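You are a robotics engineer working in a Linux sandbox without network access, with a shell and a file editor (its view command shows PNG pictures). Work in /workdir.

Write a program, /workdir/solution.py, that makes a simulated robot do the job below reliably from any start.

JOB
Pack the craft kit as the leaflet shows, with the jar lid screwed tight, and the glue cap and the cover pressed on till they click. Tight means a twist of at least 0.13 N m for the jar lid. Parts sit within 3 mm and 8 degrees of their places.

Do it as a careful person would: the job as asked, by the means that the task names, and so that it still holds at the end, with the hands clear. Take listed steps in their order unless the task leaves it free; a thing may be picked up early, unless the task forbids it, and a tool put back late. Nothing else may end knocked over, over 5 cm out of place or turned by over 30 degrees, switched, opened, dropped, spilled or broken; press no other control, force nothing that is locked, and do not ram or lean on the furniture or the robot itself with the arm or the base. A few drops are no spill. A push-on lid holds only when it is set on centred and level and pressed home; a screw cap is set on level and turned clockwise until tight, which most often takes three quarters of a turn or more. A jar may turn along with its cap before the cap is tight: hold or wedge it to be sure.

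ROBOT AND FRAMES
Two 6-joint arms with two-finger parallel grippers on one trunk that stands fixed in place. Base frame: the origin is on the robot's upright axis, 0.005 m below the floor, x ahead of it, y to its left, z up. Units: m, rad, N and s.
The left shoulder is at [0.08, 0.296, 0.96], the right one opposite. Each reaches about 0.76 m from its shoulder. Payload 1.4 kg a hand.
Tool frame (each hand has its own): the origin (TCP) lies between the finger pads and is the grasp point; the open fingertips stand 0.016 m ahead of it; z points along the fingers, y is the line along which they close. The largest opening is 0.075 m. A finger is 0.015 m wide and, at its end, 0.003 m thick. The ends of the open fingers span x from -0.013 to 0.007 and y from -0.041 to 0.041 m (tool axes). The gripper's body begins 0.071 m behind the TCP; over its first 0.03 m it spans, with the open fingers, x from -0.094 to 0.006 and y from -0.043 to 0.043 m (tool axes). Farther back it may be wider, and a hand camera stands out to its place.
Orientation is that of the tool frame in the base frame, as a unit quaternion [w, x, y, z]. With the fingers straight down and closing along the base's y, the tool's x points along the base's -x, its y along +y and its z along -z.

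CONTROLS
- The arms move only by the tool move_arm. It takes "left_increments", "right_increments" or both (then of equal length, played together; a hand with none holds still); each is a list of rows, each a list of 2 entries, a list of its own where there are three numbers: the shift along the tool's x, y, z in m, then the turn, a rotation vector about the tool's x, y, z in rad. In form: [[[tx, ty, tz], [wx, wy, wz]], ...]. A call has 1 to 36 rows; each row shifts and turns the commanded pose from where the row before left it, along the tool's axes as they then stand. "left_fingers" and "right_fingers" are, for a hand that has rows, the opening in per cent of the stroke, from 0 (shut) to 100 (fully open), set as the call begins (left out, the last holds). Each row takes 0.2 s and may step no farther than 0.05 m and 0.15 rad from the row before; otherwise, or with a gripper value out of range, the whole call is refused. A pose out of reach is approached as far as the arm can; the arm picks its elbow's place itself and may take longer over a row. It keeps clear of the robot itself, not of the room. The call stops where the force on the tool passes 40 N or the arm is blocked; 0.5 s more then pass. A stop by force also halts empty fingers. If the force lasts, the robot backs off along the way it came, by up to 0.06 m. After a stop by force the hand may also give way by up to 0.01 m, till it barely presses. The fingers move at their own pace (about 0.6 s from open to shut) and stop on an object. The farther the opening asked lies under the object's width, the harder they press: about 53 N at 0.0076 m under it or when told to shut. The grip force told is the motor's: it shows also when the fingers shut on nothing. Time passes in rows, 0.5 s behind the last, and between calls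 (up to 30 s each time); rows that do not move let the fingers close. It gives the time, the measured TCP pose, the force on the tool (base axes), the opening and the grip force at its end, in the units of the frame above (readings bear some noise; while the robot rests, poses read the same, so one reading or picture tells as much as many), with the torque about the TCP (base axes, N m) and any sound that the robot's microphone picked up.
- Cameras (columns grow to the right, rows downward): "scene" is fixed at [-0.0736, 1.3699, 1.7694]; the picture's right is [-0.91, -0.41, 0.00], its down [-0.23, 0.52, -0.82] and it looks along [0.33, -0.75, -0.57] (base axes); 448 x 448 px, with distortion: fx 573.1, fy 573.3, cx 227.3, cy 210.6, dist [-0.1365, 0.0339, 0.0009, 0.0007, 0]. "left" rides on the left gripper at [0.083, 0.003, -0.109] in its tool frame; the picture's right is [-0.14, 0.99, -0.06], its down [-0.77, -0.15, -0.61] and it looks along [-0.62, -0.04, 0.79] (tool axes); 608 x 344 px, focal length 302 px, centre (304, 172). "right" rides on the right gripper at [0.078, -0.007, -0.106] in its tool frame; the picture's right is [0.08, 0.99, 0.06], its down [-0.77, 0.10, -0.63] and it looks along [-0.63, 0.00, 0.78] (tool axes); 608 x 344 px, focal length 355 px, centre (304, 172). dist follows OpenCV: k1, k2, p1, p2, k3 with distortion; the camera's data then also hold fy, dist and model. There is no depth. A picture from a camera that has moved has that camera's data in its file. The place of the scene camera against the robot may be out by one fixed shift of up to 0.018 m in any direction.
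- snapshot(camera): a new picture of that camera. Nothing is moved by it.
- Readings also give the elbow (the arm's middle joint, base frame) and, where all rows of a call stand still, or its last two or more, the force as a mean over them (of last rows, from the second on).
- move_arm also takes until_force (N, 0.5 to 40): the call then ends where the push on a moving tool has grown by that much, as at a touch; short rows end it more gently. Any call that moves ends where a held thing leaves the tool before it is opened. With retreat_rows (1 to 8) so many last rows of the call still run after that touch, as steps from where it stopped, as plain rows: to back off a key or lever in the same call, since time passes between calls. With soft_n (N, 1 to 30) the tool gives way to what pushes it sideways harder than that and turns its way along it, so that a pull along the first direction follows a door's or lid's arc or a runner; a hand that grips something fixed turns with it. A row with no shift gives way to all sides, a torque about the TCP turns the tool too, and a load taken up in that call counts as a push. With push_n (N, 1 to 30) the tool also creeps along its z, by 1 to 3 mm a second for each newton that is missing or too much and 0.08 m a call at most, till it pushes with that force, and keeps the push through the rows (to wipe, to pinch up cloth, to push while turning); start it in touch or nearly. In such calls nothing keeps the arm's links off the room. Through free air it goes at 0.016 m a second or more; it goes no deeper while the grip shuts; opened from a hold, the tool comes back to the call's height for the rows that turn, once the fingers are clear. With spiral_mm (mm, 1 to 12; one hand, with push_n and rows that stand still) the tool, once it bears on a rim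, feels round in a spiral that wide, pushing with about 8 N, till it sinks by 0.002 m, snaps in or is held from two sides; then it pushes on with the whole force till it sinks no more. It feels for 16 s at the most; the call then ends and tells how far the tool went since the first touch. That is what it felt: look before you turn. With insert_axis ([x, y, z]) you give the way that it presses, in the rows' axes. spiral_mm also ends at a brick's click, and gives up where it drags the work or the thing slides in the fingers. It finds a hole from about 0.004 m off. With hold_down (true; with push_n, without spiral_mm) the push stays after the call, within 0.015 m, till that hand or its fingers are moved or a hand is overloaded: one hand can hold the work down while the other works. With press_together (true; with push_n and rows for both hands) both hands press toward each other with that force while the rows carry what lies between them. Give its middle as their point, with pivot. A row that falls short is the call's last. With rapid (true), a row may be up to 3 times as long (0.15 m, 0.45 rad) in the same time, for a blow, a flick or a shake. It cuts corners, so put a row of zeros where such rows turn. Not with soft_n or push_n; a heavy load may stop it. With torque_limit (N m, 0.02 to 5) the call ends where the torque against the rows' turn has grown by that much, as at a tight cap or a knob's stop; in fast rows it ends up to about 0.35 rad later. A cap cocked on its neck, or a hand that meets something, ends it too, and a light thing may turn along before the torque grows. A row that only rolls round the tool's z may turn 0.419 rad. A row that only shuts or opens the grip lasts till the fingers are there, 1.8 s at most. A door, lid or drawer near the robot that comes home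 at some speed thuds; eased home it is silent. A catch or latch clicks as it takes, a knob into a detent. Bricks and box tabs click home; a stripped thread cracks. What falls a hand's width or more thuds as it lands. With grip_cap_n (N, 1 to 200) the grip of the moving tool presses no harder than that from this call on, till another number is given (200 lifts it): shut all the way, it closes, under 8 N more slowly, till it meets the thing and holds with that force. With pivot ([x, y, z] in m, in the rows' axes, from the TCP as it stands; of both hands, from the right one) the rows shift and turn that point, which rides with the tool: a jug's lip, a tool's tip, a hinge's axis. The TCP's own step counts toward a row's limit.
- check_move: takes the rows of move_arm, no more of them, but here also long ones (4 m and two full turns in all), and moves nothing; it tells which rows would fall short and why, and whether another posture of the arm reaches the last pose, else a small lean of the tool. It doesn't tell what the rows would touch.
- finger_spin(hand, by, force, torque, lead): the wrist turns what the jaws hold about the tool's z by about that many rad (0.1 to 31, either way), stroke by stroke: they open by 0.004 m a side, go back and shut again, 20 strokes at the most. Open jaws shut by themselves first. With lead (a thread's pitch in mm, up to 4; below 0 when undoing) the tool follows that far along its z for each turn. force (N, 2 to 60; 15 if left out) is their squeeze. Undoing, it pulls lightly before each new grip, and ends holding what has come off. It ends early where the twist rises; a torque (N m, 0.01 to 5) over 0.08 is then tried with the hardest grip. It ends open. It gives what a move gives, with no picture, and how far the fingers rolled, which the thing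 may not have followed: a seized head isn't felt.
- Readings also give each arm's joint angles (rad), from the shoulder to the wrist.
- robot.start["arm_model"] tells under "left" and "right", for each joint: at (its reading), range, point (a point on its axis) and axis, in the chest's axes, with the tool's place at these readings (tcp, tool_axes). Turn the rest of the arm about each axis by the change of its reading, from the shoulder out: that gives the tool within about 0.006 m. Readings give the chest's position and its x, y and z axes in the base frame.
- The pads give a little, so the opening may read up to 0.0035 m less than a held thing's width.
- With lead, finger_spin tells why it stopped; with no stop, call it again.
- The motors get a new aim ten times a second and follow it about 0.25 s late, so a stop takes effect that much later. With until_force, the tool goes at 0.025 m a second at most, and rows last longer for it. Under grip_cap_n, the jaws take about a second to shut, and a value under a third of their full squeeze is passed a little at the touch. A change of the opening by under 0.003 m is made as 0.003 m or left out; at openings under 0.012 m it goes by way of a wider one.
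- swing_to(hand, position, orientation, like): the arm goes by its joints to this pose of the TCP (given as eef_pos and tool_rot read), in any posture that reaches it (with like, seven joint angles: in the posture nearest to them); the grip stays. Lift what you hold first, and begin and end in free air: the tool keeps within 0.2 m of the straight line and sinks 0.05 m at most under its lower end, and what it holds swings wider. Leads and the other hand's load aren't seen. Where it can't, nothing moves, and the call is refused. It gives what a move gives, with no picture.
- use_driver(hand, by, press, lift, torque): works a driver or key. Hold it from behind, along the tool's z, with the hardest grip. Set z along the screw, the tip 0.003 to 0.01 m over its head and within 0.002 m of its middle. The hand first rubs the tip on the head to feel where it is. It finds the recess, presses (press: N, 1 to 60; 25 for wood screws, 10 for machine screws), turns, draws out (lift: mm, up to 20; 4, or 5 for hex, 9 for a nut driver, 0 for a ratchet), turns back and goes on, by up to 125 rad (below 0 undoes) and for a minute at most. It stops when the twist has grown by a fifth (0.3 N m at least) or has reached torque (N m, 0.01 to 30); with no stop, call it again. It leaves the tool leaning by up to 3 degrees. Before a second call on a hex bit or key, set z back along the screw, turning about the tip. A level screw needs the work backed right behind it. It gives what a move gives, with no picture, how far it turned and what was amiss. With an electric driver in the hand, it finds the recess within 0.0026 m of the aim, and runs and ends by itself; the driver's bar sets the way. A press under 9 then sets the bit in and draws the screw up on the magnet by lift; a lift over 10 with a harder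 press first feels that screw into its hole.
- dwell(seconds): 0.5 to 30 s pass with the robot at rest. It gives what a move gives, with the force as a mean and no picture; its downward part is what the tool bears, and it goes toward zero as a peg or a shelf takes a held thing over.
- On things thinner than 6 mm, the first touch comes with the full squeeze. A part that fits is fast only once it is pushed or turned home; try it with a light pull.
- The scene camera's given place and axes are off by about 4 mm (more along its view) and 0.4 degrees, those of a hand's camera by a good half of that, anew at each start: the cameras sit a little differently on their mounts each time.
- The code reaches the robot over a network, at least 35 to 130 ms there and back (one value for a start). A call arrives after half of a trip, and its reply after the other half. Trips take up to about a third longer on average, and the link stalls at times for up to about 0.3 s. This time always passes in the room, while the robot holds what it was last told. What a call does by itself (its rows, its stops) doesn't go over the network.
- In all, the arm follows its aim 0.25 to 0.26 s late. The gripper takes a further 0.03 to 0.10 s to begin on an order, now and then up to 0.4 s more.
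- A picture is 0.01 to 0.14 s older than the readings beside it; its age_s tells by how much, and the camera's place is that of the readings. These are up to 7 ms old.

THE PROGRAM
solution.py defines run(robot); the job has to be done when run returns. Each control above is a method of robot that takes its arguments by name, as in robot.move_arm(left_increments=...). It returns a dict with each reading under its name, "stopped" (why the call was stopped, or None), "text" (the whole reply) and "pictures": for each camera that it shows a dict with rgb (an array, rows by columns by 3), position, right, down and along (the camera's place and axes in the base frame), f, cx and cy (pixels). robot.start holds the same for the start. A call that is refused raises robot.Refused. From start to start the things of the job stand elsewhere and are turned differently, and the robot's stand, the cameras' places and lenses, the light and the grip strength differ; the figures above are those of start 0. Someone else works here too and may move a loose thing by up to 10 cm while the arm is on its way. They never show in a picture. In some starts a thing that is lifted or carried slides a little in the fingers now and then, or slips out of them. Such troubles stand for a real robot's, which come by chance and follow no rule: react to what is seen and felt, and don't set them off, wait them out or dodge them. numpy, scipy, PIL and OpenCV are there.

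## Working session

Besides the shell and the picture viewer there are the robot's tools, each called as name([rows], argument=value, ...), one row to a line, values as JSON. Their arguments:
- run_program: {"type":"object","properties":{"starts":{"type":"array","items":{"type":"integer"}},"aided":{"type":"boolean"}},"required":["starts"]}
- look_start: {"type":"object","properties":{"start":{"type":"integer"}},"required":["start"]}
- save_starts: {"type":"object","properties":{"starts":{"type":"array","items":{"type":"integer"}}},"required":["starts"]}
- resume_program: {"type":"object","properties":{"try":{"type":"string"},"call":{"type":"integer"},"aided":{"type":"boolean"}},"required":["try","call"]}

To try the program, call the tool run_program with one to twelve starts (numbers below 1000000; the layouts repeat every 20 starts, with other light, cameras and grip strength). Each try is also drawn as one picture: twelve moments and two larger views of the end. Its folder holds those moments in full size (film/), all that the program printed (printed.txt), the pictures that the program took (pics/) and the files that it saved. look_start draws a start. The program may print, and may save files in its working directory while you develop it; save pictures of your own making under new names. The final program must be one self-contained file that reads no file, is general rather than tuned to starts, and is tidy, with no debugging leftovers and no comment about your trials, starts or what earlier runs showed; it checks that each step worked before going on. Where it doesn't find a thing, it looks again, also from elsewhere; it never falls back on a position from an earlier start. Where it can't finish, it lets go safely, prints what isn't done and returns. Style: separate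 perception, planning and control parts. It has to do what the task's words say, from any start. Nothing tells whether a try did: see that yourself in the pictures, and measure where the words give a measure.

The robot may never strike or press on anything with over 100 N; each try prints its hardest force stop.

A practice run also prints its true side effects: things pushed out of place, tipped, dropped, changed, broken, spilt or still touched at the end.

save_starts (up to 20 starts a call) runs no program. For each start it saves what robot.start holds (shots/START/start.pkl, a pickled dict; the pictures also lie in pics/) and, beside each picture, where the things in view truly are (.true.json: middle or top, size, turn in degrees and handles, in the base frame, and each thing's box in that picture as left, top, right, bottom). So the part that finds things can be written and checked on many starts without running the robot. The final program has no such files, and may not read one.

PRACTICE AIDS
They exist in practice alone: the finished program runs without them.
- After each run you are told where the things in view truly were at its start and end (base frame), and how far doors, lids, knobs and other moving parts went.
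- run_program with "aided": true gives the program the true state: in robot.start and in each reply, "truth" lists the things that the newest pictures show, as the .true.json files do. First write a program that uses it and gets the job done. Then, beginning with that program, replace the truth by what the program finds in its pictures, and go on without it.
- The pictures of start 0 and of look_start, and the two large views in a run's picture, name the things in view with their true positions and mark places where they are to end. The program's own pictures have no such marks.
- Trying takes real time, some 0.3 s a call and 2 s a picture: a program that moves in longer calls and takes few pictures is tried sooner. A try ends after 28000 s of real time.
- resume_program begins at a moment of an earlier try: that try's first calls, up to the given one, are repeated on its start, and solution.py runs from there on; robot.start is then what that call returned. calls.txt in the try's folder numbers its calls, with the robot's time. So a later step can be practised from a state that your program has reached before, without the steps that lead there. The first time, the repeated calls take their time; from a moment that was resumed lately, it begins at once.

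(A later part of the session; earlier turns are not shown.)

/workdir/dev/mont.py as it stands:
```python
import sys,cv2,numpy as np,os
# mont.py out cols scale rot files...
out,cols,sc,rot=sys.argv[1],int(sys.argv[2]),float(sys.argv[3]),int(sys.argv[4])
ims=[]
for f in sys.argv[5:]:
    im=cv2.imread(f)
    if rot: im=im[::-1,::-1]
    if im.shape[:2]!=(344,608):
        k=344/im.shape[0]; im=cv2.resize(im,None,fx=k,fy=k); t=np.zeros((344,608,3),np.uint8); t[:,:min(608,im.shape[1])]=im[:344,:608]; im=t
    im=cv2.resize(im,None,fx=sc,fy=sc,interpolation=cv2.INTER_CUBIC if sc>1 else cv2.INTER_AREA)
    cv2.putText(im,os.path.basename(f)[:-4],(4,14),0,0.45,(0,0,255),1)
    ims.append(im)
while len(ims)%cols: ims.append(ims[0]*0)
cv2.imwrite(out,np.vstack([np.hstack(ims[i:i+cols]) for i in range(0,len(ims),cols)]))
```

run_program(starts=[427,428,429,430,431,432,433,434,435,436])

```text
start 427: the program ran to its end; ended at 917 s after 587 calls; force stops 0; side effects: none; picture: runs/084_start427/film.png
truly, at the start (base frame, m): kit base middle [0.481, 0.108, 0.753], turned 118.0 degrees; chalk pastel middle [0.421, 0.299, 0.741], turned 169.0 degrees; chalk pastel middle [0.624, 0.021, 0.741], turned -36.0 degrees; chalk pastel middle [0.233, 0.213, 0.741], turned -49.0 degrees; chalk pastel middle [0.33, 0.29, 0.741], turned 49.0 degrees; glue bottle middle [0.404, -0.096, 0.763], turned -102.0 degrees; glitter jar middle [0.303, 0.053, 0.754], turned -116.0 degrees; yarn spool middle [0.291, 0.179, 0.754], turned -110.0 degrees; sticker roll middle [0.544, 0.351, 0.743], turned -66.0 degrees; stamp block middle [0.558, 0.255, 0.747], turned -150.0 degrees; bottle cap middle [0.534, -0.111, 0.743], turned -7.0 degrees; jar lid middle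 [0.654, -0.097, 0.739], turned -171.0 degrees; kit cover middle [0.767, -0.322, 0.783], turned 121.0 degrees
truly, at the end (base frame, m): kit base middle [0.422, 0.054, 0.753], turned 91.0 degrees; chalk pastel middle [0.45, -0.035, 0.751], turned 91.0 degrees; chalk pastel middle [0.449, -0.002, 0.751], turned 91.0 degrees; chalk pastel middle [0.448, 0.029, 0.751], turned -89.0 degrees; chalk pastel middle [0.447, 0.061, 0.751], turned 91.0 degrees; glue bottle middle [0.385, -0.029, 0.772], turned -92.0 degrees; glitter jar middle [0.384, 0.032, 0.764], turned -158.0 degrees; yarn spool middle [0.381, 0.092, 0.771], turned -111.0 degrees; sticker roll middle [0.42, 0.136, 0.76], turned -120.0 degrees; stamp block middle [0.459, 0.099, 0.756], turned -179.0 degrees; bottle cap middle [0.385, -0.03, 0.797], turned 14.0 degrees; jar lid middle [0.384, 0.032, 0.783], turned -57.0 degrees; kit cover middle [0.422, 0.054, 0.788], turned 91.0 degrees; saturn ball middle [0.155, 0.466, 0.763], turned -51.0 degrees; jupiter ball middle [0.242, 0.531, 0.768], turned -21.0 degrees; mercury ball middle [0.137, 0.531, 0.757], turned -20.0 degrees
The kit is packed.

start 428: the program ran to its end; ended at 805 s after 521 calls; force stops 0; side effects: none; picture: runs/084_start428/film.png
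truly, at the start (base frame, m): kit base middle [0.503, -0.023, 0.757], turned 168.0 degrees; chalk pastel middle [0.306, 0.157, 0.744], turned -162.0 degrees; chalk pastel middle [0.567, 0.191, 0.744], turned -142.0 degrees; chalk pastel middle [0.407, -0.262, 0.744], turned -117.0 degrees; chalk pastel middle [0.468, 0.386, 0.744], turned -4.0 degrees; glue bottle middle [0.479, 0.139, 0.767], turned -164.0 degrees; glitter jar middle [0.319, -0.105, 0.758], turned -11.0 degrees; yarn spool middle [0.572, 0.082, 0.758], turned 97.0 degrees; sticker roll middle [0.668, 0.281, 0.747], turned 55.0 degrees; stamp block middle [0.309, 0.048, 0.75], turned -71.0 degrees; bottle cap middle [0.4, -0.306, 0.747], turned -30.0 degrees; jar lid middle [0.632, 0.2, 0.742], turned -96.0 degrees; kit cover middle [0.596, -0.358, 0.788], turned 131.0 degrees; venus ball middle [0.395, 0.639, 0.762], turned -116.0 degrees; saturn ball middle [0.459, 0.648, 0.766], turned -122.0 degrees; jupiter ball middle [0.551, 0.619, 0.771], turned -88.0 degrees
truly, at the end (base frame, m): kit base middle [0.441, -0.022, 0.757], turned 156.0 degrees; chalk pastel middle [0.535, -0.035, 0.754], turned 156.0 degrees; chalk pastel middle [0.505, -0.022, 0.754], turned 156.0 degrees; chalk pastel middle [0.475, -0.009, 0.754], turned -24.0 degrees; chalk pastel middle [0.445, 0.004, 0.754], turned 156.0 degrees; glue bottle middle [0.503, -0.093, 0.777], turned 172.0 degrees; glitter jar middle [0.444, -0.068, 0.768], turned -22.0 degrees; yarn spool middle [0.388, -0.043, 0.775], turned 89.0 degrees; sticker roll middle [0.365, 0.012, 0.764], turned 127.0 degrees; stamp block middle [0.416, 0.032, 0.76], turned -24.0 degrees; bottle cap middle [0.503, -0.093, 0.802], turned -65.0 degrees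; jar lid middle [0.444, -0.068, 0.787], turned 131.0 degrees; kit cover middle [0.441, -0.022, 0.793], turned 157.0 degrees
the sticker roll isn't where it was
The kit is packed.

start 429: the program ran to its end; ended at 952 s after 616 calls; force stops 0; side effects: none; picture: runs/084_start429/film.png
truly, at the start (base frame, m): kit base middle [0.566, 0.092, 0.755], turned -93.0 degrees; chalk pastel middle [0.46, -0.1, 0.742], turned -180.0 degrees; chalk pastel middle [0.509, 0.262, 0.742], turned 179.0 degrees; chalk pastel middle [0.35, -0.044, 0.742], turned -72.0 degrees; chalk pastel middle [0.703, 0.172, 0.742], turned -157.0 degrees; glue bottle middle [0.458, 0.108, 0.764], turned -84.0 degrees; glitter jar middle [0.475, 0.315, 0.756], turned 70.0 degrees; yarn spool middle [0.452, 0.198, 0.755], turned -25.0 degrees; sticker roll middle [0.692, 0.349, 0.745], turned 176.0 degrees; stamp block middle [0.437, -0.017, 0.748], turned 172.0 degrees; bottle cap middle [0.371, 0.459, 0.745], turned 105.0 degrees; jar lid middle [0.593, 0.482, 0.74], turned -100.0 degrees; kit cover middle [0.605, -0.267, 0.785], turned 137.0 degrees; venus ball middle [0.376, 0.731, 0.76], turned -51.0 degrees; saturn ball middle [0.435, 0.71, 0.764], turned -67.0 degrees; neptune ball middle [0.343, 0.783, 0.763], turned -48.0 degrees
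truly, at the end (base frame, m): kit base middle [0.383, 0.056, 0.755], turned -92.0 degrees; chalk pastel middle [0.361, 0.146, 0.752], turned -92.0 degrees; chalk pastel middle [0.36, 0.114, 0.752], turned 88.0 degrees; chalk pastel middle [0.359, 0.081, 0.752], turned -92.0 degrees; chalk pastel middle [0.358, 0.049, 0.752], turned -92.0 degrees; glue bottle middle [0.425, 0.137, 0.774], turned -79.0 degrees; glitter jar middle [0.422, 0.075, 0.766], turned -15.0 degrees; yarn spool middle [0.421, 0.015, 0.772], turned -6.0 degrees; sticker roll middle [0.378, -0.026, 0.761], turned 77.0 degrees; stamp block middle [0.342, 0.013, 0.758], turned 88.0 degrees; bottle cap middle [0.425, 0.137, 0.799], turned 94.0 degrees; jar lid middle [0.422, 0.075, 0.784], turned 79.0 degrees; kit cover middle [0.383, 0.056, 0.79], turned -93.0 degrees
The kit is packed.

start 430: the program ran to its end; ended at 934 s after 600 calls; force stops 0; side effects: none; picture: runs/084_start430/film.png
truly, at the start (base frame, m): kit base middle [0.517, -0.05, 0.762], turned -91.0 degrees; chalk pastel middle [0.369, -0.134, 0.75], turned 132.0 degrees; chalk pastel middle [0.333, -0.265, 0.75], turned -46.0 degrees; chalk pastel middle [0.486, 0.182, 0.75], turned 173.0 degrees; chalk pastel middle [0.635, -0.148, 0.75], turned -28.0 degrees; glue bottle middle [0.386, -0.432, 0.772], turned 36.0 degrees; glitter jar middle [0.646, -0.056, 0.763], turned -103.0 degrees; yarn spool middle [0.406, 0.261, 0.763], turned -49.0 degrees; sticker roll middle [0.357, -0.062, 0.752], turned 43.0 degrees; stamp block middle [0.417, 0.079, 0.756], turned 46.0 degrees; bottle cap middle [0.431, -0.273, 0.752], turned 143.0 degrees; jar lid middle [0.343, 0.035, 0.748], turned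 124.0 degrees; kit cover middle [0.623, -0.411, 0.792], turned -122.0 degrees
truly, at the end (base frame, m): kit base middle [0.457, -0.251, 0.762], turned -104.0 degrees; chalk pastel middle [0.455, -0.16, 0.76], turned 76.0 degrees; chalk pastel middle [0.447, -0.191, 0.76], turned -104.0 degrees; chalk pastel middle [0.439, -0.221, 0.76], turned 76.0 degrees; chalk pastel middle [0.431, -0.252, 0.76], turned -104.0 degrees; glue bottle middle [0.515, -0.182, 0.781], turned 36.0 degrees; glitter jar middle [0.499, -0.24, 0.773], turned 160.0 degrees; yarn spool middle [0.485, -0.298, 0.779], turned -113.0 degrees; sticker roll middle [0.435, -0.329, 0.769], turned -82.0 degrees; stamp block middle [0.409, -0.285, 0.765], turned -14.0 degrees; bottle cap middle [0.515, -0.182, 0.806], turned 149.0 degrees; jar lid middle [0.499, -0.24, 0.792], turned -143.0 degrees; kit cover middle [0.457, -0.251, 0.797], turned -104.0 degrees
the glitter jar isn't where it was
The kit is packed.

start 431: the program ran to its end; ended at 839 s after 576 calls; force stops 0; side effects: none; picture: runs/084_start431/film.png
truly, at the start (base frame, m): kit base middle [0.492, -0.108, 0.758], turned -96.0 degrees; chalk pastel middle [0.581, 0.106, 0.745], turned -8.0 degrees; chalk pastel middle [0.68, -0.034, 0.745], turned 81.0 degrees; chalk pastel middle [0.409, 0.105, 0.745], turned -175.0 degrees; chalk pastel middle [0.343, -0.44, 0.745], turned 157.0 degrees; glue bottle middle [0.488, 0.13, 0.767], turned 30.0 degrees; glitter jar middle [0.527, -0.304, 0.759], turned 40.0 degrees; yarn spool middle [0.501, 0.228, 0.758], turned 24.0 degrees; sticker roll middle [0.328, -0.007, 0.747], turned 90.0 degrees; stamp block middle [0.336, 0.084, 0.751], turned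 148.0 degrees; bottle cap middle [0.618, 0.213, 0.747], turned -84.0 degrees; jar lid middle [0.347, -0.193, 0.743], turned 52.0 degrees; kit cover middle [0.532, -0.473, 0.788], turned 169.0 degrees; venus ball middle [0.408, 0.556, 0.763], turned -89.0 degrees; saturn ball middle [0.484, 0.511, 0.767], turned -90.0 degrees; neptune ball middle [0.423, 0.615, 0.765], turned -95.0 degrees
truly, at the end (base frame, m): kit base middle [0.422, -0.151, 0.758], turned -98.0 degrees; chalk pastel middle [0.409, -0.058, 0.755], turned -98.0 degrees; chalk pastel middle [0.404, -0.09, 0.755], turned 82.0 degrees; chalk pastel middle [0.4, -0.123, 0.755], turned 82.0 degrees; chalk pastel middle [0.396, -0.155, 0.755], turned -98.0 degrees; glue bottle middle [0.472, -0.073, 0.777], turned 6.0 degrees; glitter jar middle [0.464, -0.135, 0.769], turned 20.0 degrees; yarn spool middle [0.456, -0.196, 0.775], turned -3.0 degrees; sticker roll middle [0.41, -0.234, 0.764], turned -16.0 degrees; stamp block middle [0.377, -0.19, 0.761], turned 82.0 degrees; bottle cap middle [0.472, -0.073, 0.803], turned -164.0 degrees; jar lid middle [0.464, -0.135, 0.788], turned -57.0 degrees; kit cover middle [0.422, -0.151, 0.793], turned -97.0 degrees
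The kit is packed.

start 432: the program ran to its end; ended at 731 s after 491 calls; force stops 0; side effects: none; picture: runs/084_start432/film.png
truly, at the start (base frame, m): kit base middle [0.462, -0.082, 0.768], turned -94.0 degrees; chalk pastel middle [0.323, -0.348, 0.756], turned -103.0 degrees; chalk pastel middle [0.313, -0.595, 0.756], turned 42.0 degrees; chalk pastel middle [0.597, -0.133, 0.756], turned 115.0 degrees; chalk pastel middle [0.474, -0.286, 0.756], turned 84.0 degrees; glue bottle middle [0.611, -0.296, 0.777], turned 109.0 degrees; glitter jar middle [0.337, -0.213, 0.769], turned 169.0 degrees; yarn spool middle [0.304, -0.438, 0.768], turned 131.0 degrees; sticker roll middle [0.613, 0.052, 0.758], turned -138.0 degrees; stamp block middle [0.302, 0.038, 0.761], turned 143.0 degrees; bottle cap middle [0.342, -0.046, 0.758], turned -63.0 degrees; jar lid middle [0.408, 0.195, 0.754], turned 52.0 degrees; kit cover middle [0.496, -0.453, 0.796], turned -110.0 degrees; leaflet middle [0.776, -0.284, 0.886], turned -96.0 degrees
truly, at the end (base frame, m): kit base middle [0.388, -0.087, 0.768], turned -108.0 degrees; chalk pastel middle [0.391, 0.002, 0.765], turned -108.0 degrees; chalk pastel middle [0.382, -0.028, 0.765], turned 72.0 degrees; chalk pastel middle [0.373, -0.057, 0.765], turned 72.0 degrees; chalk pastel middle [0.364, -0.086, 0.765], turned 72.0 degrees; glue bottle middle [0.448, -0.023, 0.786], turned 150.0 degrees; glitter jar middle [0.43, -0.078, 0.778], turned 91.0 degrees; yarn spool middle [0.413, -0.134, 0.784], turned -175.0 degrees; sticker roll middle [0.363, -0.16, 0.774], turned 173.0 degrees; stamp block middle [0.34, -0.116, 0.77], turned 162.0 degrees; bottle cap middle [0.448,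 -0.023, 0.81], turned -117.0 degrees; jar lid middle [0.43, -0.078, 0.796], turned -61.0 degrees; kit cover middle [0.388, -0.087, 0.801], turned 73.0 degrees; venus ball middle [0.414, 0.429, 0.774], turned -88.0 degrees; neptune ball middle [0.473, 0.447, 0.776], turned -129.0 degrees; saturn ball middle [0.538, 0.405, 0.778], turned -120.0 degrees
The kit is packed.

start 433: the program ran to its end; ended at 882 s after 565 calls; force stops 0; side effects: none; picture: runs/084_start433/film.png
truly, at the start (base frame, m): kit base middle [0.538, -0.159, 0.767], turned -89.0 degrees; chalk pastel middle [0.374, 0.12, 0.755], turned -151.0 degrees; chalk pastel middle [0.339, 0.187, 0.755], turned 169.0 degrees; chalk pastel middle [0.601, 0.073, 0.755], turned -99.0 degrees; chalk pastel middle [0.271, 0.031, 0.755], turned -94.0 degrees; glue bottle middle [0.499, 0.077, 0.776], turned 171.0 degrees; glitter jar middle [0.669, -0.012, 0.768], turned -9.0 degrees; yarn spool middle [0.22, -0.343, 0.767], turned -147.0 degrees; sticker roll middle [0.366, -0.042, 0.757], turned 152.0 degrees; stamp block middle [0.31, -0.182, 0.761], turned 3.0 degrees; bottle cap middle [0.392, -0.172, 0.757], turned -6.0 degrees; jar lid middle [0.22, -0.449, 0.753], turned 52.0 degrees; kit cover middle [0.462, -0.483, 0.795], turned -27.0 degrees; venus ball middle [0.308, 0.426, 0.773], turned -122.0 degrees; saturn ball middle [0.379, 0.384, 0.777], turned -82.0 degrees; neptune ball middle [0.343, 0.524, 0.776], turned -95.0 degrees
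truly, at the end (base frame, m): kit base middle [0.414, -0.181, 0.767], turned -76.0 degrees; chalk pastel middle [0.37, -0.105, 0.764], turned -76.0 degrees; chalk pastel middle [0.377, -0.134, 0.764], turned 104.0 degrees; chalk pastel middle [0.385, -0.164, 0.764], turned -76.0 degrees; chalk pastel middle [0.393, -0.194, 0.764], turned -75.0 degrees; glue bottle middle [0.431, -0.096, 0.785], turned 153.0 degrees; glitter jar middle [0.445, -0.152, 0.777], turned -54.0 degrees; yarn spool middle [0.46, -0.208, 0.783], turned -137.0 degrees; sticker roll middle [0.433, -0.256, 0.773], turned 19.0 degrees; stamp block middle [0.389, -0.231, 0.77], turned 14.0 degrees; bottle cap middle [0.431, -0.096, 0.809], turned 6.0 degrees; jar lid middle [0.445, -0.152, 0.795], turned -67.0 degrees; kit cover middle [0.414, -0.181, 0.8], turned 104.0 degrees; venus ball middle [0.308, 0.426, 0.773], turned -122.0 degrees; saturn ball middle [0.379, 0.384, 0.777], turned -82.0 degrees; jupiter ball middle [0.462, 0.394, 0.783], turned -110.0 degrees
the grey chalk isn't where it was
The kit is packed.

start 434: the program ran to its end; ended at 866 s after 553 calls; force stops 0; side effects: none; picture: runs/084_start434/film.png
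truly, at the start (base frame, m): kit base middle [0.523, 0.056, 0.764], turned -79.0 degrees; chalk pastel middle [0.697, 0.106, 0.751], turned 3.0 degrees; chalk pastel middle [0.486, -0.156, 0.751], turned -30.0 degrees; chalk pastel middle [0.671, 0.267, 0.751], turned 14.0 degrees; chalk pastel middle [0.443, 0.333, 0.751], turned -59.0 degrees; glue bottle middle [0.365, 0.337, 0.773], turned -33.0 degrees; glitter jar middle [0.482, 0.202, 0.765], turned -79.0 degrees; yarn spool middle [0.385, 0.199, 0.764], turned -137.0 degrees; sticker roll middle [0.546, 0.275, 0.753], turned -34.0 degrees; stamp block middle [0.503, -0.348, 0.757], turned -153.0 degrees; bottle cap middle [0.373, 0.103, 0.753], turned -172.0 degrees; jar lid middle [0.713, 0.019, 0.749], turned -48.0 degrees; kit cover middle [0.684, -0.294, 0.793], turned -69.0 degrees
truly, at the end (base frame, m): kit base middle [0.407, 0.042, 0.764], turned -69.0 degrees; chalk pastel middle [0.35, 0.116, 0.761], turned -69.0 degrees; chalk pastel middle [0.362, 0.086, 0.761], turned -69.0 degrees; chalk pastel middle [0.374, 0.056, 0.761], turned -69.0 degrees; chalk pastel middle [0.386, 0.026, 0.761], turned -69.0 degrees; glue bottle middle [0.413, 0.134, 0.783], turned -38.0 degrees; glitter jar middle [0.435, 0.077, 0.774], turned -100.0 degrees; yarn spool middle [0.458, 0.02, 0.781], turned -162.0 degrees; sticker roll middle [0.437, -0.035, 0.77], turned -99.0 degrees; stamp block middle [0.387, -0.013, 0.767], turned -159.0 degrees; bottle cap middle [0.413, 0.134, 0.808], turned -168.0 degrees; jar lid middle [0.435, 0.077, 0.793], turned -136.0 degrees; kit cover middle [0.407, 0.042, 0.798], turned 111.0 degrees
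The kit is packed.

start 435: the program ran to its end; ended at 919 s after 585 calls; force stops 0; side effects: none; picture: runs/084_start435/film.png
truly, at the start (base frame, m): kit base middle [0.473, -0.04, 0.763], turned -86.0 degrees; chalk pastel middle [0.429, 0.267, 0.751], turned 172.0 degrees; chalk pastel middle [0.662, 0.132, 0.751], turned -119.0 degrees; chalk pastel middle [0.586, 0.252, 0.751], turned -133.0 degrees; chalk pastel middle [0.658, 0.336, 0.751], turned -97.0 degrees; glue bottle middle [0.294, -0.264, 0.773], turned 129.0 degrees; glitter jar middle [0.604, 0.084, 0.764], turned 111.0 degrees; yarn spool middle [0.605, -0.008, 0.764], turned -65.0 degrees; sticker roll middle [0.361, 0.267, 0.753], turned 143.0 degrees; stamp block middle [0.295, -0.306, 0.757], turned -86.0 degrees; bottle cap middle [0.524, 0.323, 0.753], turned 45.0 degrees; jar lid middle [0.293, -0.078, 0.749], turned -137.0 degrees; kit cover middle [0.465, -0.301, 0.793], turned 177.0 degrees; venus ball middle [0.409, 0.604, 0.769], turned -54.0 degrees; saturn ball middle [0.463, 0.637, 0.773], turned -40.0 degrees; neptune ball middle [0.395, 0.689, 0.771], turned -64.0 degrees
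truly, at the end (base frame, m): kit base middle [0.395, 0.019, 0.763], turned -73.0 degrees; chalk pastel middle [0.346, 0.096, 0.76], turned 107.0 degrees; chalk pastel middle [0.355, 0.065, 0.76], turned -73.0 degrees; chalk pastel middle [0.364, 0.035, 0.76], turned -73.0 degrees; chalk pastel middle [0.374, 0.005, 0.76], turned -72.0 degrees; glue bottle middle [0.409, 0.108, 0.782], turned 124.0 degrees; glitter jar middle [0.425, 0.05, 0.774], turned -38.0 degrees; yarn spool middle [0.444, -0.006, 0.78], turned -77.0 degrees; sticker roll middle [0.418, -0.059, 0.77], turned 78.0 degrees; stamp block middle [0.372, -0.035, 0.766], turned -163.0 degrees; bottle cap middle [0.409, 0.108, 0.807], turned 41.0 degrees; jar lid middle [0.425, 0.05, 0.793], turned -47.0 degrees; kit cover middle [0.395, 0.019, 0.798], turned -73.0 degrees
the cover isn't where it was
The kit is packed.

start 436: the program ran to its end; ended at 925 s after 619 calls; force stops 0; side effects: none; picture: runs/084_start436/film.png
truly, at the start (base frame, m): kit base middle [0.433, 0.037, 0.769], turned 22.0 degrees; chalk pastel middle [0.276, 0.16, 0.756], turned 115.0 degrees; chalk pastel middle [0.506, 0.187, 0.756], turned 111.0 degrees; chalk pastel middle [0.31, 0.304, 0.756], turned 148.0 degrees; chalk pastel middle [0.386, 0.297, 0.756], turned -127.0 degrees; glue bottle middle [0.312, -0.402, 0.779], turned 168.0 degrees; glitter jar middle [0.648, -0.001, 0.77], turned -127.0 degrees; yarn spool middle [0.323, -0.188, 0.77], turned -83.0 degrees; sticker roll middle [0.578, 0.22, 0.759], turned -164.0 degrees; stamp block middle [0.661, 0.068, 0.762], turned -120.0 degrees; bottle cap middle [0.614, 0.158, 0.759], turned -15.0 degrees; jar lid middle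 [0.349, -0.244, 0.754], turned -118.0 degrees; kit cover middle [0.501, -0.268, 0.799], turned 156.0 degrees
truly, at the end (base frame, m): kit base middle [0.391, 0.008, 0.769], turned 20.0 degrees; chalk pastel middle [0.316, -0.048, 0.766], turned 20.0 degrees; chalk pastel middle [0.346, -0.036, 0.766], turned 20.0 degrees; chalk pastel middle [0.377, -0.025, 0.766], turned 20.0 degrees; chalk pastel middle [0.407, -0.013, 0.766], turned -159.0 degrees; glue bottle middle [0.299, 0.016, 0.788], turned -155.0 degrees; glitter jar middle [0.357, 0.038, 0.78], turned 122.0 degrees; yarn spool middle [0.414, 0.06, 0.786], turned -65.0 degrees; sticker roll middle [0.469, 0.036, 0.776], turned 168.0 degrees; stamp block middle [0.446, -0.013, 0.772], turned -70.0 degrees; bottle cap middle [0.299, 0.016, 0.813], turned -88.0 degrees; jar lid middle [0.357, 0.038, 0.799], turned -12.0 degrees; kit cover middle [0.391, 0.008, 0.804], turned -159.0 degrees
stopped in row 7 (right hand): the held thing left the tool; the commanded pose is now the measured one
The kit is packed.
```

run_program(starts=[437,438,439,440,441,442,443,444,445,446])

```text
start 437: the program ran to its end; ended at 682 s after 452 calls; force stops 0; side effects: none; picture: runs/085_start437/film.png
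truly, at the start (base frame, m): kit base middle [0.405, -0.136, 0.763], turned -83.0 degrees; chalk pastel middle [0.211, -0.072, 0.75], turned 46.0 degrees; chalk pastel middle [0.429, 0.109, 0.75], turned 60.0 degrees; chalk pastel middle [0.486, 0.098, 0.75], turned 154.0 degrees; chalk pastel middle [0.537, -0.041, 0.75], turned -38.0 degrees; glue bottle middle [0.231, 0.193, 0.772], turned 124.0 degrees; glitter jar middle [0.318, 0.166, 0.764], turned 92.0 degrees; yarn spool middle [0.207, -0.23, 0.763], turned -139.0 degrees; sticker roll middle [0.379, 0.026, 0.753], turned 156.0 degrees; stamp block middle [0.538, -0.135, 0.756], turned -2.0 degrees; bottle cap middle [0.252, 0.08, 0.753], turned -135.0 degrees; jar lid middle [0.293, -0.189, 0.749], turned 83.0 degrees; kit cover middle [0.39, -0.448, 0.792], turned -41.0 degrees; leaflet middle [0.726, -0.103, 0.882], turned -92.0 degrees
truly, at the end (base frame, m): kit base middle [0.418, -0.137, 0.763], turned -83.0 degrees; chalk pastel middle [0.382, -0.053, 0.76], turned 97.0 degrees; chalk pastel middle [0.386, -0.084, 0.76], turned 97.0 degrees; chalk pastel middle [0.39, -0.116, 0.76], turned 97.0 degrees; chalk pastel middle [0.394, -0.148, 0.76], turned -83.0 degrees; glue bottle middle [0.446, -0.051, 0.782], turned -123.0 degrees; glitter jar middle [0.454, -0.112, 0.774], turned -22.0 degrees; yarn spool middle [0.461, -0.171, 0.78], turned -88.0 degrees; sticker roll middle [0.426, -0.217, 0.769], turned 38.0 degrees; stamp block middle [0.385, -0.186, 0.766], turned 7.0 degrees; bottle cap middle [0.446, -0.051, 0.806], turned -172.0 degrees; jar lid middle [0.454, -0.112, 0.792], turned -46.0 degrees; kit cover middle [0.418, -0.137, 0.797], turned 97.0 degrees
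The kit is packed.

start 438: the program ran to its end; ended at 952 s after 628 calls; force stops 0; side effects: none; picture: runs/085_start438/film.png
truly, at the start (base frame, m): kit base middle [0.495, 0.14, 0.764], turned -37.0 degrees; chalk pastel middle [0.691, 0.133, 0.752], turned 119.0 degrees; chalk pastel middle [0.515, -0.231, 0.752], turned -118.0 degrees; chalk pastel middle [0.71, 0.017, 0.752], turned 36.0 degrees; chalk pastel middle [0.546, -0.111, 0.752], turned -164.0 degrees; glue bottle middle [0.352, 0.333, 0.774], turned -147.0 degrees; glitter jar middle [0.401, 0.057, 0.765], turned -148.0 degrees; yarn spool middle [0.456, -0.136, 0.765], turned -21.0 degrees; sticker roll middle [0.276, 0.159, 0.754], turned -147.0 degrees; stamp block middle [0.386, -0.032, 0.758], turned -8.0 degrees; bottle cap middle [0.274, 0.329, 0.754], turned -119.0 degrees; jar lid middle [0.18, 0.225, 0.75], turned -131.0 degrees; kit cover middle [0.747, -0.151, 0.794], turned -171.0 degrees
truly, at the end (base frame, m): kit base middle [0.395, 0.022, 0.764], turned -50.0 degrees; chalk pastel middle [0.318, 0.074, 0.761], turned 130.0 degrees; chalk pastel middle [0.338, 0.049, 0.761], turned -50.0 degrees; chalk pastel middle [0.359, 0.025, 0.761], turned 130.0 degrees; chalk pastel middle [0.38, 0.001, 0.761], turned -50.0 degrees; glue bottle middle [0.371, 0.11, 0.783], turned -145.0 degrees; glitter jar middle [0.41, 0.064, 0.775], turned 135.0 degrees; yarn spool middle [0.45, 0.017, 0.782], turned -9.0 degrees; sticker roll middle [0.447, -0.041, 0.771], turned -134.0 degrees; stamp block middle [0.393, -0.036, 0.767], turned -50.0 degrees; bottle cap middle [0.371, 0.11, 0.808], turned -109.0 degrees; jar lid middle [0.41, 0.064, 0.794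], turned 79.0 degrees; kit cover middle [0.395, 0.022, 0.799], turned -50.0 degrees
The kit is packed.

start 439: the program ran to its end; ended at 747 s after 484 calls; force stops 0; side effects: none; picture: runs/085_start439/film.png
truly, at the start (base frame, m): kit base middle [0.441, 0.102, 0.765], turned -70.0 degrees; chalk pastel middle [0.368, 0.263, 0.752], turned 29.0 degrees; chalk pastel middle [0.416, 0.511, 0.752], turned -107.0 degrees; chalk pastel middle [0.303, -0.129, 0.752], turned -38.0 degrees; chalk pastel middle [0.469, 0.26, 0.752], turned 100.0 degrees; glue bottle middle [0.314, 0.391, 0.774], turned -76.0 degrees; glitter jar middle [0.307, 0.25, 0.766], turned 115.0 degrees; yarn spool middle [0.582, 0.01, 0.765], turned 80.0 degrees; sticker roll middle [0.3, 0.12, 0.754], turned 131.0 degrees; stamp block middle [0.328, -0.333, 0.758], turned -83.0 degrees; bottle cap middle [0.242, 0.428, 0.754], turned -82.0 degrees; jar lid middle [0.441, 0.362, 0.75], turned 143.0 degrees; kit cover middle [0.52, -0.209, 0.794], turned 79.0 degrees; venus ball middle [0.345, 0.707, 0.77], turned -88.0 degrees; jupiter ball middle [0.511, 0.69, 0.779], turned -73.0 degrees; saturn ball middle [0.459, 0.753, 0.774], turned -51.0 degrees
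truly, at the end (base frame, m): kit base middle [0.379, 0.042, 0.765], turned -70.0 degrees; chalk pastel middle [0.326, 0.116, 0.762], turned 110.0 degrees; chalk pastel middle [0.337, 0.086, 0.762], turned -70.0 degrees; chalk pastel middle [0.348, 0.056, 0.762], turned -70.0 degrees; chalk pastel middle [0.359, 0.026, 0.762], turned 110.0 degrees; glue bottle middle [0.388, 0.132, 0.783], turned -126.0 degrees; glitter jar middle [0.409, 0.075, 0.775], turned 117.0 degrees; yarn spool middle [0.429, 0.02, 0.781], turned 61.0 degrees; sticker roll middle [0.406, -0.034, 0.771], turned -37.0 degrees; stamp block middle [0.359, -0.013, 0.767], turned 20.0 degrees; bottle cap middle [0.388, 0.132, 0.808], turned -80.0 degrees; jar lid middle [0.409, 0.075, 0.794], turned 170.0 degrees; kit cover middle [0.379, 0.042, 0.799], turned 111.0 degrees
The kit is packed.

start 440: the program ran to its end; ended at 1153 s after 704 calls; force stops 0; side effects: none; picture: runs/085_start440/film.png
truly, at the start (base frame, m): kit base middle [0.588, 0.074, 0.764], turned -92.0 degrees; chalk pastel middle [0.464, 0.04, 0.752], turned -100.0 degrees; chalk pastel middle [0.415, -0.121, 0.752], turned 105.0 degrees; chalk pastel middle [0.414, 0.426, 0.752], turned 3.0 degrees; chalk pastel middle [0.472, 0.243, 0.752], turned -157.0 degrees; glue bottle middle [0.67, 0.228, 0.773], turned 165.0 degrees; glitter jar middle [0.417, 0.175, 0.765], turned -108.0 degrees; yarn spool middle [0.345, 0.202, 0.765], turned -150.0 degrees; sticker roll middle [0.47, -0.014, 0.754], turned 114.0 degrees; stamp block middle [0.578, 0.331, 0.758], turned -127.0 degrees; bottle cap middle [0.363, -0.214, 0.754], turned -15.0 degrees; jar lid middle [0.78, -0.135, 0.75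], turned 38.0 degrees; kit cover middle [0.546, -0.215, 0.793], turned -65.0 degrees; venus ball middle [0.359, 0.626, 0.77], turned -89.0 degrees
truly, at the end (base frame, m): kit base middle [0.384, 0.041, 0.764], turned -86.0 degrees; chalk pastel middle [0.353, 0.126, 0.762], turned -86.0 degrees; chalk pastel middle [0.355, 0.094, 0.762], turned -86.0 degrees; chalk pastel middle [0.357, 0.063, 0.762], turned 94.0 degrees; chalk pastel middle [0.36, 0.032, 0.762], turned -86.0 degrees; glue bottle middle [0.416, 0.123, 0.783], turned 125.0 degrees; glitter jar middle [0.42, 0.064, 0.775], turned -145.0 degrees; yarn spool middle [0.425, 0.005, 0.781], turned 143.0 degrees; sticker roll middle [0.389, -0.039, 0.771], turned 72.0 degrees; stamp block middle [0.349, -0.004, 0.767], turned 94.0 degrees; bottle cap middle [0.416, 0.123, 0.807], turned 42.0 degrees; jar lid middle [0.42, 0.064, 0.793], turned -76.0 degrees; kit cover middle [0.384, 0.041, 0.798], turned -86.0 degrees
the jar lid isn't seen to have come along
the arm doesn't reach
The kit is packed.

start 441: the program ran to its end; ended at 1017 s after 678 calls; force stops 1, the hardest at 41 N; side effects: none; picture: runs/085_start441/film.png
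truly, at the start (base frame, m): kit base middle [0.67, 0.087, 0.75], turned 104.0 degrees; chalk pastel middle [0.457, 0.024, 0.737], turned -156.0 degrees; chalk pastel middle [0.414, -0.068, 0.737], turned -64.0 degrees; chalk pastel middle [0.431, 0.273, 0.737], turned 19.0 degrees; chalk pastel middle [0.641, 0.495, 0.737], turned 26.0 degrees; glue bottle middle [0.595, 0.357, 0.759], turned -99.0 degrees; glitter jar middle [0.58, 0.266, 0.751], turned 36.0 degrees; yarn spool middle [0.401, 0.384, 0.75], turned -160.0 degrees; sticker roll middle [0.504, 0.316, 0.74], turned 36.0 degrees; stamp block middle [0.457, 0.208, 0.743], turned 38.0 degrees; bottle cap middle [0.442, 0.106, 0.74], turned -85.0 degrees; jar lid middle [0.383, -0.127, 0.736], turned -29.0 degrees; kit cover middle [0.582, -0.214, 0.778], turned 106.0 degrees
truly, at the end (base frame, m): kit base middle [0.435, 0.038, 0.75], turned 84.0 degrees; chalk pastel middle [0.449, -0.051, 0.747], turned 84.0 degrees; chalk pastel middle [0.453, -0.02, 0.747], turned -96.0 degrees; chalk pastel middle [0.456, 0.011, 0.747], turned 84.0 degrees; chalk pastel middle [0.46, 0.042, 0.747], turned -96.0 degrees; glue bottle middle [0.388, -0.037, 0.768], turned -119.0 degrees; glitter jar middle [0.396, 0.021, 0.76], turned -23.0 degrees; yarn spool middle [0.402, 0.079, 0.766], turned 147.0 degrees; sticker roll middle [0.446, 0.116, 0.756], turned 14.0 degrees; stamp block middle [0.477, 0.076, 0.753], turned -6.0 degrees; bottle cap middle [0.388, -0.037, 0.792], turned -138.0 degrees; jar lid middle [0.396, 0.021, 0.778], turned -65.0 degrees; kit cover middle [0.435, 0.038, 0.783], turned 84.0 degrees
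the arm doesn't reach
the glitter jar has moved
stopped in row 5 (left hand): the force on the tool passed its limit at 41 N (the readings are from after the stop); the commanded pose is now the measured one
The kit is packed.

start 442: the program ran to its end; ended at 951 s after 632 calls; force stops 0; side effects: none; picture: runs/085_start442/film.png
truly, at the start (base frame, m): kit base middle [0.583, -0.236, 0.753], turned -96.0 degrees; chalk pastel middle [0.593, 0.182, 0.741], turned 132.0 degrees; chalk pastel middle [0.376, -0.089, 0.741], turned 176.0 degrees; chalk pastel middle [0.589, 0.271, 0.741], turned -14.0 degrees; chalk pastel middle [0.503, -0.015, 0.741], turned -39.0 degrees; glue bottle middle [0.431, -0.175, 0.762], turned -92.0 degrees; glitter jar middle [0.491, 0.155, 0.754], turned 180.0 degrees; yarn spool middle [0.392, -0.269, 0.754], turned 132.0 degrees; sticker roll middle [0.714, -0.361, 0.743], turned -72.0 degrees; stamp block middle [0.472, 0.047, 0.746], turned 129.0 degrees; bottle cap middle [0.68, -0.081, 0.743], turned 85.0 degrees; jar lid middle [0.415, -0.388, 0.739], turned 176.0 degrees; kit cover middle [0.477, -0.506, 0.782], turned -12.0 degrees
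truly, at the end (base frame, m): kit base middle [0.442, -0.292, 0.753], turned -95.0 degrees; chalk pastel middle [0.425, -0.203, 0.75], turned 85.0 degrees; chalk pastel middle [0.422, -0.235, 0.75], turned 85.0 degrees; chalk pastel middle [0.42, -0.266, 0.75], turned 85.0 degrees; chalk pastel middle [0.417, -0.297, 0.75], turned -95.0 degrees; glue bottle middle [0.487, -0.214, 0.772], turned -99.0 degrees; glitter jar middle [0.482, -0.275, 0.764], turned 77.0 degrees; yarn spool middle [0.478, -0.334, 0.77], turned 127.0 degrees; sticker roll middle [0.435, -0.372, 0.759], turned -68.0 degrees; stamp block middle [0.401, -0.332, 0.756], turned 85.0 degrees; bottle cap middle [0.487, -0.214, 0.796], turned 84.0 degrees; jar lid middle [0.482, -0.275, 0.782], turned -57.0 degrees; kit cover middle [0.442, -0.292, 0.787], turned 86.0 degrees; venus ball middle [0.533, 0.451, 0.759], turned -104.0 degrees
the grey chalk has moved
The kit is packed.

start 443: the program ran to its end; ended at 897 s after 601 calls; force stops 0; side effects: none; picture: runs/085_start443/film.png
truly, at the start (base frame, m): kit base middle [0.554, -0.046, 0.751], turned -105.0 degrees; chalk pastel middle [0.543, 0.186, 0.738], turned -51.0 degrees; chalk pastel middle [0.772, 0.233, 0.738], turned 174.0 degrees; chalk pastel middle [0.36, 0.039, 0.738], turned 139.0 degrees; chalk pastel middle [0.415, -0.063, 0.738], turned 1.0 degrees; glue bottle middle [0.466, 0.218, 0.76], turned 70.0 degrees; glitter jar middle [0.389, 0.314, 0.752], turned -26.0 degrees; yarn spool middle [0.455, 0.042, 0.751], turned -99.0 degrees; sticker roll middle [0.384, 0.173, 0.741], turned -115.0 degrees; stamp block middle [0.602, 0.125, 0.744], turned -82.0 degrees; bottle cap middle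 [0.413, -0.215, 0.741], turned 177.0 degrees; jar lid middle [0.572, 0.293, 0.736], turned 102.0 degrees; kit cover middle [0.548, -0.411, 0.779], turned -13.0 degrees
truly, at the end (base frame, m): kit base middle [0.424, 0.069, 0.751], turned -80.0 degrees; chalk pastel middle [0.386, 0.15, 0.748], turned -80.0 degrees; chalk pastel middle [0.391, 0.119, 0.748], turned -80.0 degrees; chalk pastel middle [0.397, 0.089, 0.748], turned -80.0 degrees; chalk pastel middle [0.402, 0.058, 0.748], turned 100.0 degrees; glue bottle middle [0.449, 0.155, 0.769], turned 67.0 degrees; glitter jar middle [0.459, 0.096, 0.761], turned -12.0 degrees; yarn spool middle [0.469, 0.038, 0.767], turned -93.0 degrees; sticker roll middle [0.437, -0.009, 0.757], turned -164.0 degrees; stamp block middle [0.395, 0.02, 0.753], turned -170.0 degrees; bottle cap middle [0.449, 0.155, 0.793], turned -168.0 degrees; jar lid middle [0.459, 0.096, 0.779], turned 46.0 degrees; kit cover middle [0.424, 0.069, 0.784], turned 100.0 degrees
the pink chalk has moved
The kit is packed.

start 444: the program ran to its end; ended at 926 s after 601 calls; force stops 0; side effects: none; picture: runs/085_start444/film.png
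truly, at the start (base frame, m): kit base middle [0.612, 0.111, 0.765], turned 10.0 degrees; chalk pastel middle [0.658, 0.359, 0.753], turned -168.0 degrees; chalk pastel middle [0.521, 0.261, 0.753], turned 99.0 degrees; chalk pastel middle [0.431, 0.079, 0.753], turned -91.0 degrees; chalk pastel middle [0.395, 0.152, 0.753], turned 123.0 degrees; glue bottle middle [0.597, 0.229, 0.774], turned -161.0 degrees; glitter jar middle [0.436, 0.26, 0.766], turned -138.0 degrees; sticker roll middle [0.414, -0.141, 0.755], turned 144.0 degrees; stamp block middle [0.465, 0.362, 0.759], turned -171.0 degrees; bottle cap middle [0.446, 0.181, 0.755], turned -48.0 degrees; jar lid middle [0.512, -0.159, 0.751], turned 85.0 degrees; kit cover middle [0.631, -0.258, 0.794], turned -62.0 degrees
truly, at the end (base frame, m): kit base middle [0.451, 0.053, 0.765], turned 5.0 degrees; chalk pastel middle [0.368, 0.02, 0.763], turned -175.0 degrees; chalk pastel middle [0.399, 0.023, 0.763], turned 5.0 degrees; chalk pastel middle [0.43, 0.027, 0.763], turned -175.0 degrees; chalk pastel middle [0.461, 0.029, 0.763], turned 6.0 degrees; glue bottle middle [0.368, 0.083, 0.784], turned 170.0 degrees; glitter jar middle [0.427, 0.088, 0.776], turned 88.0 degrees; yarn spool middle [0.485, 0.095, 0.782], turned -65.0 degrees; sticker roll middle [0.53, 0.06, 0.772], turned -178.0 degrees; stamp block middle [0.497, 0.02, 0.768], turned -175.0 degrees; bottle cap middle [0.368, 0.083, 0.808], turned -76.0 degrees; jar lid middle [0.427, 0.088, 0.794], turned 136.0 degrees; kit cover middle [0.451, 0.053, 0.799], turned 6.0 degrees
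the pink chalk has moved
lost sight of the spool or its seat
the sticker roll has moved
The kit is packed.

start 445: the program ran to its end; ended at 788 s after 509 calls; force stops 0; side effects: none; picture: runs/085_start445/film.png
truly, at the start (base frame, m): kit base middle [0.503, -0.013, 0.752], turned -167.0 degrees; chalk pastel middle [0.327, 0.002, 0.74], turned 116.0 degrees; chalk pastel middle [0.429, -0.195, 0.74], turned -124.0 degrees; chalk pastel middle [0.343, 0.072, 0.74], turned -122.0 degrees; chalk pastel middle [0.299, 0.201, 0.74], turned 121.0 degrees; glue bottle middle [0.387, 0.363, 0.761], turned 113.0 degrees; glitter jar middle [0.646, -0.13, 0.753], turned 131.0 degrees; yarn spool middle [0.627, 0.141, 0.752], turned 134.0 degrees; sticker roll middle [0.533, 0.372, 0.742], turned -45.0 degrees; stamp block middle [0.422, 0.1, 0.745], turned 132.0 degrees; bottle cap middle [0.531, -0.225, 0.742], turned -46.0 degrees; jar lid middle [0.497, -0.134, 0.738], turned -4.0 degrees; kit cover middle [0.602, -0.323, 0.781], turned -137.0 degrees
truly, at the end (base frame, m): kit base middle [0.396, -0.039, 0.752], turned -158.0 degrees; chalk pastel middle [0.467, 0.018, 0.749], turned 22.0 degrees; chalk pastel middle [0.437, 0.006, 0.749], turned 22.0 degrees; chalk pastel middle [0.409, -0.007, 0.749], turned -158.0 degrees; chalk pastel middle [0.38, -0.02, 0.749], turned 22.0 degrees; glue bottle middle [0.485, -0.043, 0.771], turned 72.0 degrees; glitter jar middle [0.429, -0.066, 0.763], turned 155.0 degrees; yarn spool middle [0.375, -0.09, 0.769], turned 71.0 degrees; sticker roll middle [0.322, -0.07, 0.758], turned -124.0 degrees; stamp block middle [0.342, -0.021, 0.755], turned -158.0 degrees; bottle cap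 middle [0.485, -0.043, 0.795], turned -22.0 degrees; jar lid middle [0.429, -0.066, 0.781], turned 176.0 degrees; kit cover middle [0.396, -0.039, 0.786], turned -157.0 degrees
The kit is packed.

start 446: the program ran to its end; ended at 741 s after 500 calls; force stops 0; side effects: none; picture: runs/085_start446/film.png
truly, at the start (base frame, m): kit base middle [0.497, 0.026, 0.767], turned -136.0 degrees; chalk pastel middle [0.522, 0.196, 0.755], turned 6.0 degrees; chalk pastel middle [0.388, 0.413, 0.755], turned -123.0 degrees; chalk pastel middle [0.361, 0.239, 0.755], turned 172.0 degrees; chalk pastel middle [0.287, -0.067, 0.755], turned -83.0 degrees; glue bottle middle [0.362, -0.269, 0.776], turned 129.0 degrees; glitter jar middle [0.347, 0.14, 0.768], turned -109.0 degrees; yarn spool middle [0.608, 0.163, 0.768], turned 56.0 degrees; sticker roll middle [0.406, -0.213, 0.757], turned -19.0 degrees; stamp block middle [0.591, 0.311, 0.761], turned -56.0 degrees; bottle cap middle [0.46, 0.188, 0.757], turned -178.0 degrees; jar lid middle [0.267, 0.385, 0.753], turned 83.0 degrees; kit cover middle [0.564, -0.295, 0.795], turned 141.0 degrees; leaflet middle [0.747, 0.161, 0.88], turned -86.0 degrees
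truly, at the end (base frame, m): kit base middle [0.376, -0.037, 0.767], turned -123.0 degrees; chalk pastel middle [0.403, 0.048, 0.764], turned 57.0 degrees; chalk pastel middle [0.386, 0.022, 0.764], turned -123.0 degrees; chalk pastel middle [0.369, -0.004, 0.764], turned -123.0 degrees; chalk pastel middle [0.353, -0.029, 0.764], turned -123.0 degrees; glue bottle middle [0.45, 0.009, 0.785], turned 160.0 degrees; glitter jar middle [0.419, -0.041, 0.777], turned 159.0 degrees; yarn spool middle [0.387, -0.089, 0.783], turned -2.0 degrees; sticker roll middle [0.333, -0.101, 0.773], turned 52.0 degrees; stamp block middle [0.323, -0.051, 0.77], turned -123.0 degrees; bottle cap middle [0.45, 0.009, 0.809], turned 172.0 degrees; jar lid middle [0.419, -0.041, 0.795], turned -154.0 degrees; kit cover middle [0.376, -0.037, 0.8], turned -123.0 degrees
The kit is packed.
```

```bash
cd /workdir && cat dev/endcheck.py; cmp solution.py dev/final_084.py && echo same
```

```text
# rows: start, base(x y z yaw), 4 chalks (x y z yaw), bottle, jar, spool, roll (x y z), stamp (x y z yaw), cap, lid (x y z), cover (x y z yaw)
import sys,numpy as np
SEAT=[(-92,-26,-3),(-59,-26,-3),(-26,-26,-3),(7,-26,-3),(-85,40,19.5),(-22,40,11),(40,41,17.5),(84,-1,6.5),(45,-40,3),(-85,40,45),(-22,40,30),(0,0,35.5)]
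PER=[180]*4+[0]*4+[90,0,0,180]
for line in sys.stdin:
    v=list(map(float,line.split()))
    if not v: continue
    s,b,v=int(v[0]),np.array(v[1:5]),v[5:]
    a=np.radians(b[3]); R=np.array([[np.cos(a),-np.sin(a),0],[np.sin(a),np.cos(a),0],[0,0,1]])
    P,Y=[],[]
    for per in PER:
        P.append((np.array(v[:3])-b[:3])@R)
        if per: Y.append(abs((v[3]-b[3]+per/2)%per-per/2))
        v=v[3+bool(per):]
    P,S=np.array(P),np.array(SEAT,float); k=(P*S).sum()/(S*S).sum()
    print(s,'size %.3f'%k,'worst offset %.1f mm'%np.linalg.norm(P-k*S,axis=1).max(),'worst turn',max(Y))
same
```

```bash
cd /workdir && python dev/endcheck.py <<'E'
427 422 54 753 91 450 -35 751 91 449 -2 751 91 448 29 751 -89 447 61 751 91 385 -29 772 384 32 764 381 92 771 420 136 760 459 99 756 -179 385 -30 797 384 32 783 422 54 788 91
428 441 -22 757 156 535 -35 754 156 505 -22 754 156 475 -9 754 -24 445 4 754 156 503 -93 777 444 -68 768 388 -43 775 365 12 764 416 32 760 -24 503 -93 802 444 -68 787 441 -22 793 157
429 383 56 755 -92 361 146 752 -92 360 114 752 88 359 81 752 -92 358 49 752 -92 425 137 774 422 75 766 421 15 772 378 -26 761 342 13 758 88 425 137 799 422 75 784 383 56 790 -93
430 457 -251 762 -104 455 -160 760 76 447 -191 760 -104 439 -221 760 76 431 -252 760 -104 515 -182 781 499 -240 773 485 -298 779 435 -329 769 409 -285 765 -14 515 -182 806 499 -240 792 457 -251 797 -104
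431 422 -151 758 -98 409 -58 755 -98 404 -90 755 82 400 -123 755 82 396 -155 755 -98 472 -73 777 464 -135 769 456 -196 775 410 -234 764 377 -190 761 82 472 -73 803 464 -135 788 422 -151 793 -97
432 388 -87 768 -108 391 2 765 -108 382 -28 765 72 373 -57 765 72 364 -86 765 72 448 -23 786 430 -78 778 413 -134 784 363 -160 774 340 -116 770 162 448 -23 810 430 -78 796 388 -87 801 73
433 414 -181 767 -76 370 -105 764 -76 377 -134 764 104 385 -164 764 -76 393 -194 764 -75 431 -96 785 445 -152 777 460 -208 783 433 -256 773 389 -231 770 14 431 -96 809 445 -152 795 414 -181 800 104
434 407 42 764 -69 350 116 761 -69 362 86 761 -69 374 56 761 -69 386 26 761 -69 413 134 783 435 77 774 458 20 781 437 -35 770 387 -13 767 -159 413 134 808 435 77 793 407 42 798 111
435 395 19 763 -73 346 96 760 107 355 65 760 -73 364 35 760 -73 374 5 760 -72 409 108 782 425 50 774 444 -6 780 418 -59 770 372 -35 766 -163 409 108 807 425 50 793 395 19 798 -73
436 391 8 769 20 316 -48 766 20 346 -36 766 20 377 -25 766 20 407 -13 766 -159 299 16 788 357 38 780 414 60 786 469 36 776 446 -13 772 -70 299 16 813 357 38 799 391 8 804 -159
437 418 -137 763 -83 382 -53 760 97 386 -84 760 97 390 -116 760 97 394 -148 760 -83 446 -51 782 454 -112 774 461 -171 780 426 -217 769 385 -186 766 7 446 -51 806 454 -112 792 418 -137 797 97
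438 395 22 764 -50 318 74 761 130 338 49 761 -50 359 25 761 130 380 1 761 -50 371 110 783 410 64 775 450 17 782 447 -41 771 393 -36 767 -50 371 110 808 410 64 794 395 22 799 -50
439 379 42 765 -70 326 116 762 110 337 86 762 -70 348 56 762 -70 359 26 762 110 388 132 783 409 75 775 429 20 781 406 -34 771 359 -13 767 20 388 132 808 409 75 794 379 42 799 111
440 384 41 764 -86 353 126 762 -86 355 94 762 -86 357 63 762 94 360 32 762 -86 416 123 783 420 64 775 425 5 781 389 -39 771 349 -4 767 94 416 123 807 420 64 793 384 41 798 -86
441 435 38 750 84 449 -51 747 84 453 -20 747 -96 456 11 747 84 460 42 747 -96 388 -37 768 396 21 760 402 79 766 446 116 756 477 76 753 -6 388 -37 792 396 21 778 435 38 783 84
442 442 -292 753 -95 425 -203 750 85 422 -235 750 85 420 -266 750 85 417 -297 750 -95 487 -214 772 482 -275 764 478 -334 770 435 -372 759 401 -332 756 85 487 -214 796 482 -275 782 442 -292 787 86
443 424 69 751 -80 386 150 748 -80 391 119 748 -80 397 89 748 -80 402 58 748 100 449 155 769 459 96 761 469 38 767 437 -9 757 395 20 753 -170 449 155 793 459 96 779 424 69 784 100
444 451 53 765 5 368 20 763 -175 399 23 763 5 430 27 763 -175 461 29 763 6 368 83 784 427 88 776 485 95 782 530 60 772 497 20 768 -175 368 83 808 427 88 794 451 53 799 6
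445 396 -39 752 -158 467 18 749 22 437 6 749 22 409 -7 749 -158 380 -20 749 22 485 -43 771 429 -66 763 375 -90 769 322 -70 758 342 -21 755 -158 485 -43 795 429 -66 781 396 -39 786 -157
446 376 -37 767 -123 403 48 764 57 386 22 764 -123 369 -4 764 -123 353 -29 764 -123 450 9 785 419 -41 777 387 -89 783 333 -101 773 323 -51 770 -123 450 9 809 419 -41 795 376 -37 800 -123
E
grep -vn "move_arm$\|snapshot$" runs/085_start441/calls.txt | head; ls runs/085_start441/film; ls runs/085_start441/pics/*.png | wc -l; python dev/mont.py v/a.png 8 0.4 0 $(ls runs/085_start441/pics/*.png | tail -72)
```

```text
427 size 0.973 worst offset 1.7 mm worst turn 0.0
428 size 0.998 worst offset 1.1 mm worst turn 1.0
429 size 0.971 worst offset 1.3 mm worst turn 1.0
430 size 0.960 worst offset 1.7 mm worst turn 0.0
431 size 0.987 worst offset 1.2 mm worst turn 1.0
432 size 0.929 worst offset 1.1 mm worst turn 1.0
433 size 0.924 worst offset 1.2 mm worst turn 1.0
434 size 0.978 worst offset 1.5 mm worst turn 0.0
435 size 0.960 worst offset 1.8 mm worst turn 1.0
436 size 0.983 worst offset 1.6 mm worst turn 1.0
437 size 0.961 worst offset 1.4 mm worst turn 0.0
438 size 0.973 worst offset 1.5 mm worst turn 0.0
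439 size 0.958 worst offset 2.1 mm worst turn 1.0
440 size 0.945 worst offset 1.4 mm worst turn 0.0
441 size 0.938 worst offset 1.9 mm worst turn 0.0
442 size 0.954 worst offset 1.2 mm worst turn 1.0
443 size 0.944 worst offset 1.9 mm worst turn 0.0
444 size 0.940 worst offset 1.7 mm worst turn 1.0
445 size 0.950 worst offset 2.0 mm worst turn 1.0
446 size 0.927 worst offset 1.2 mm worst turn 0.0
00_0s.png
01_36s.png
02_89s.png
03_129s.png
04_185s.png
05_261s.png
06_323s.png
07_451s.png
08_625s.png
09_812s.png
10_904s.png
11_1017s.png
195
```

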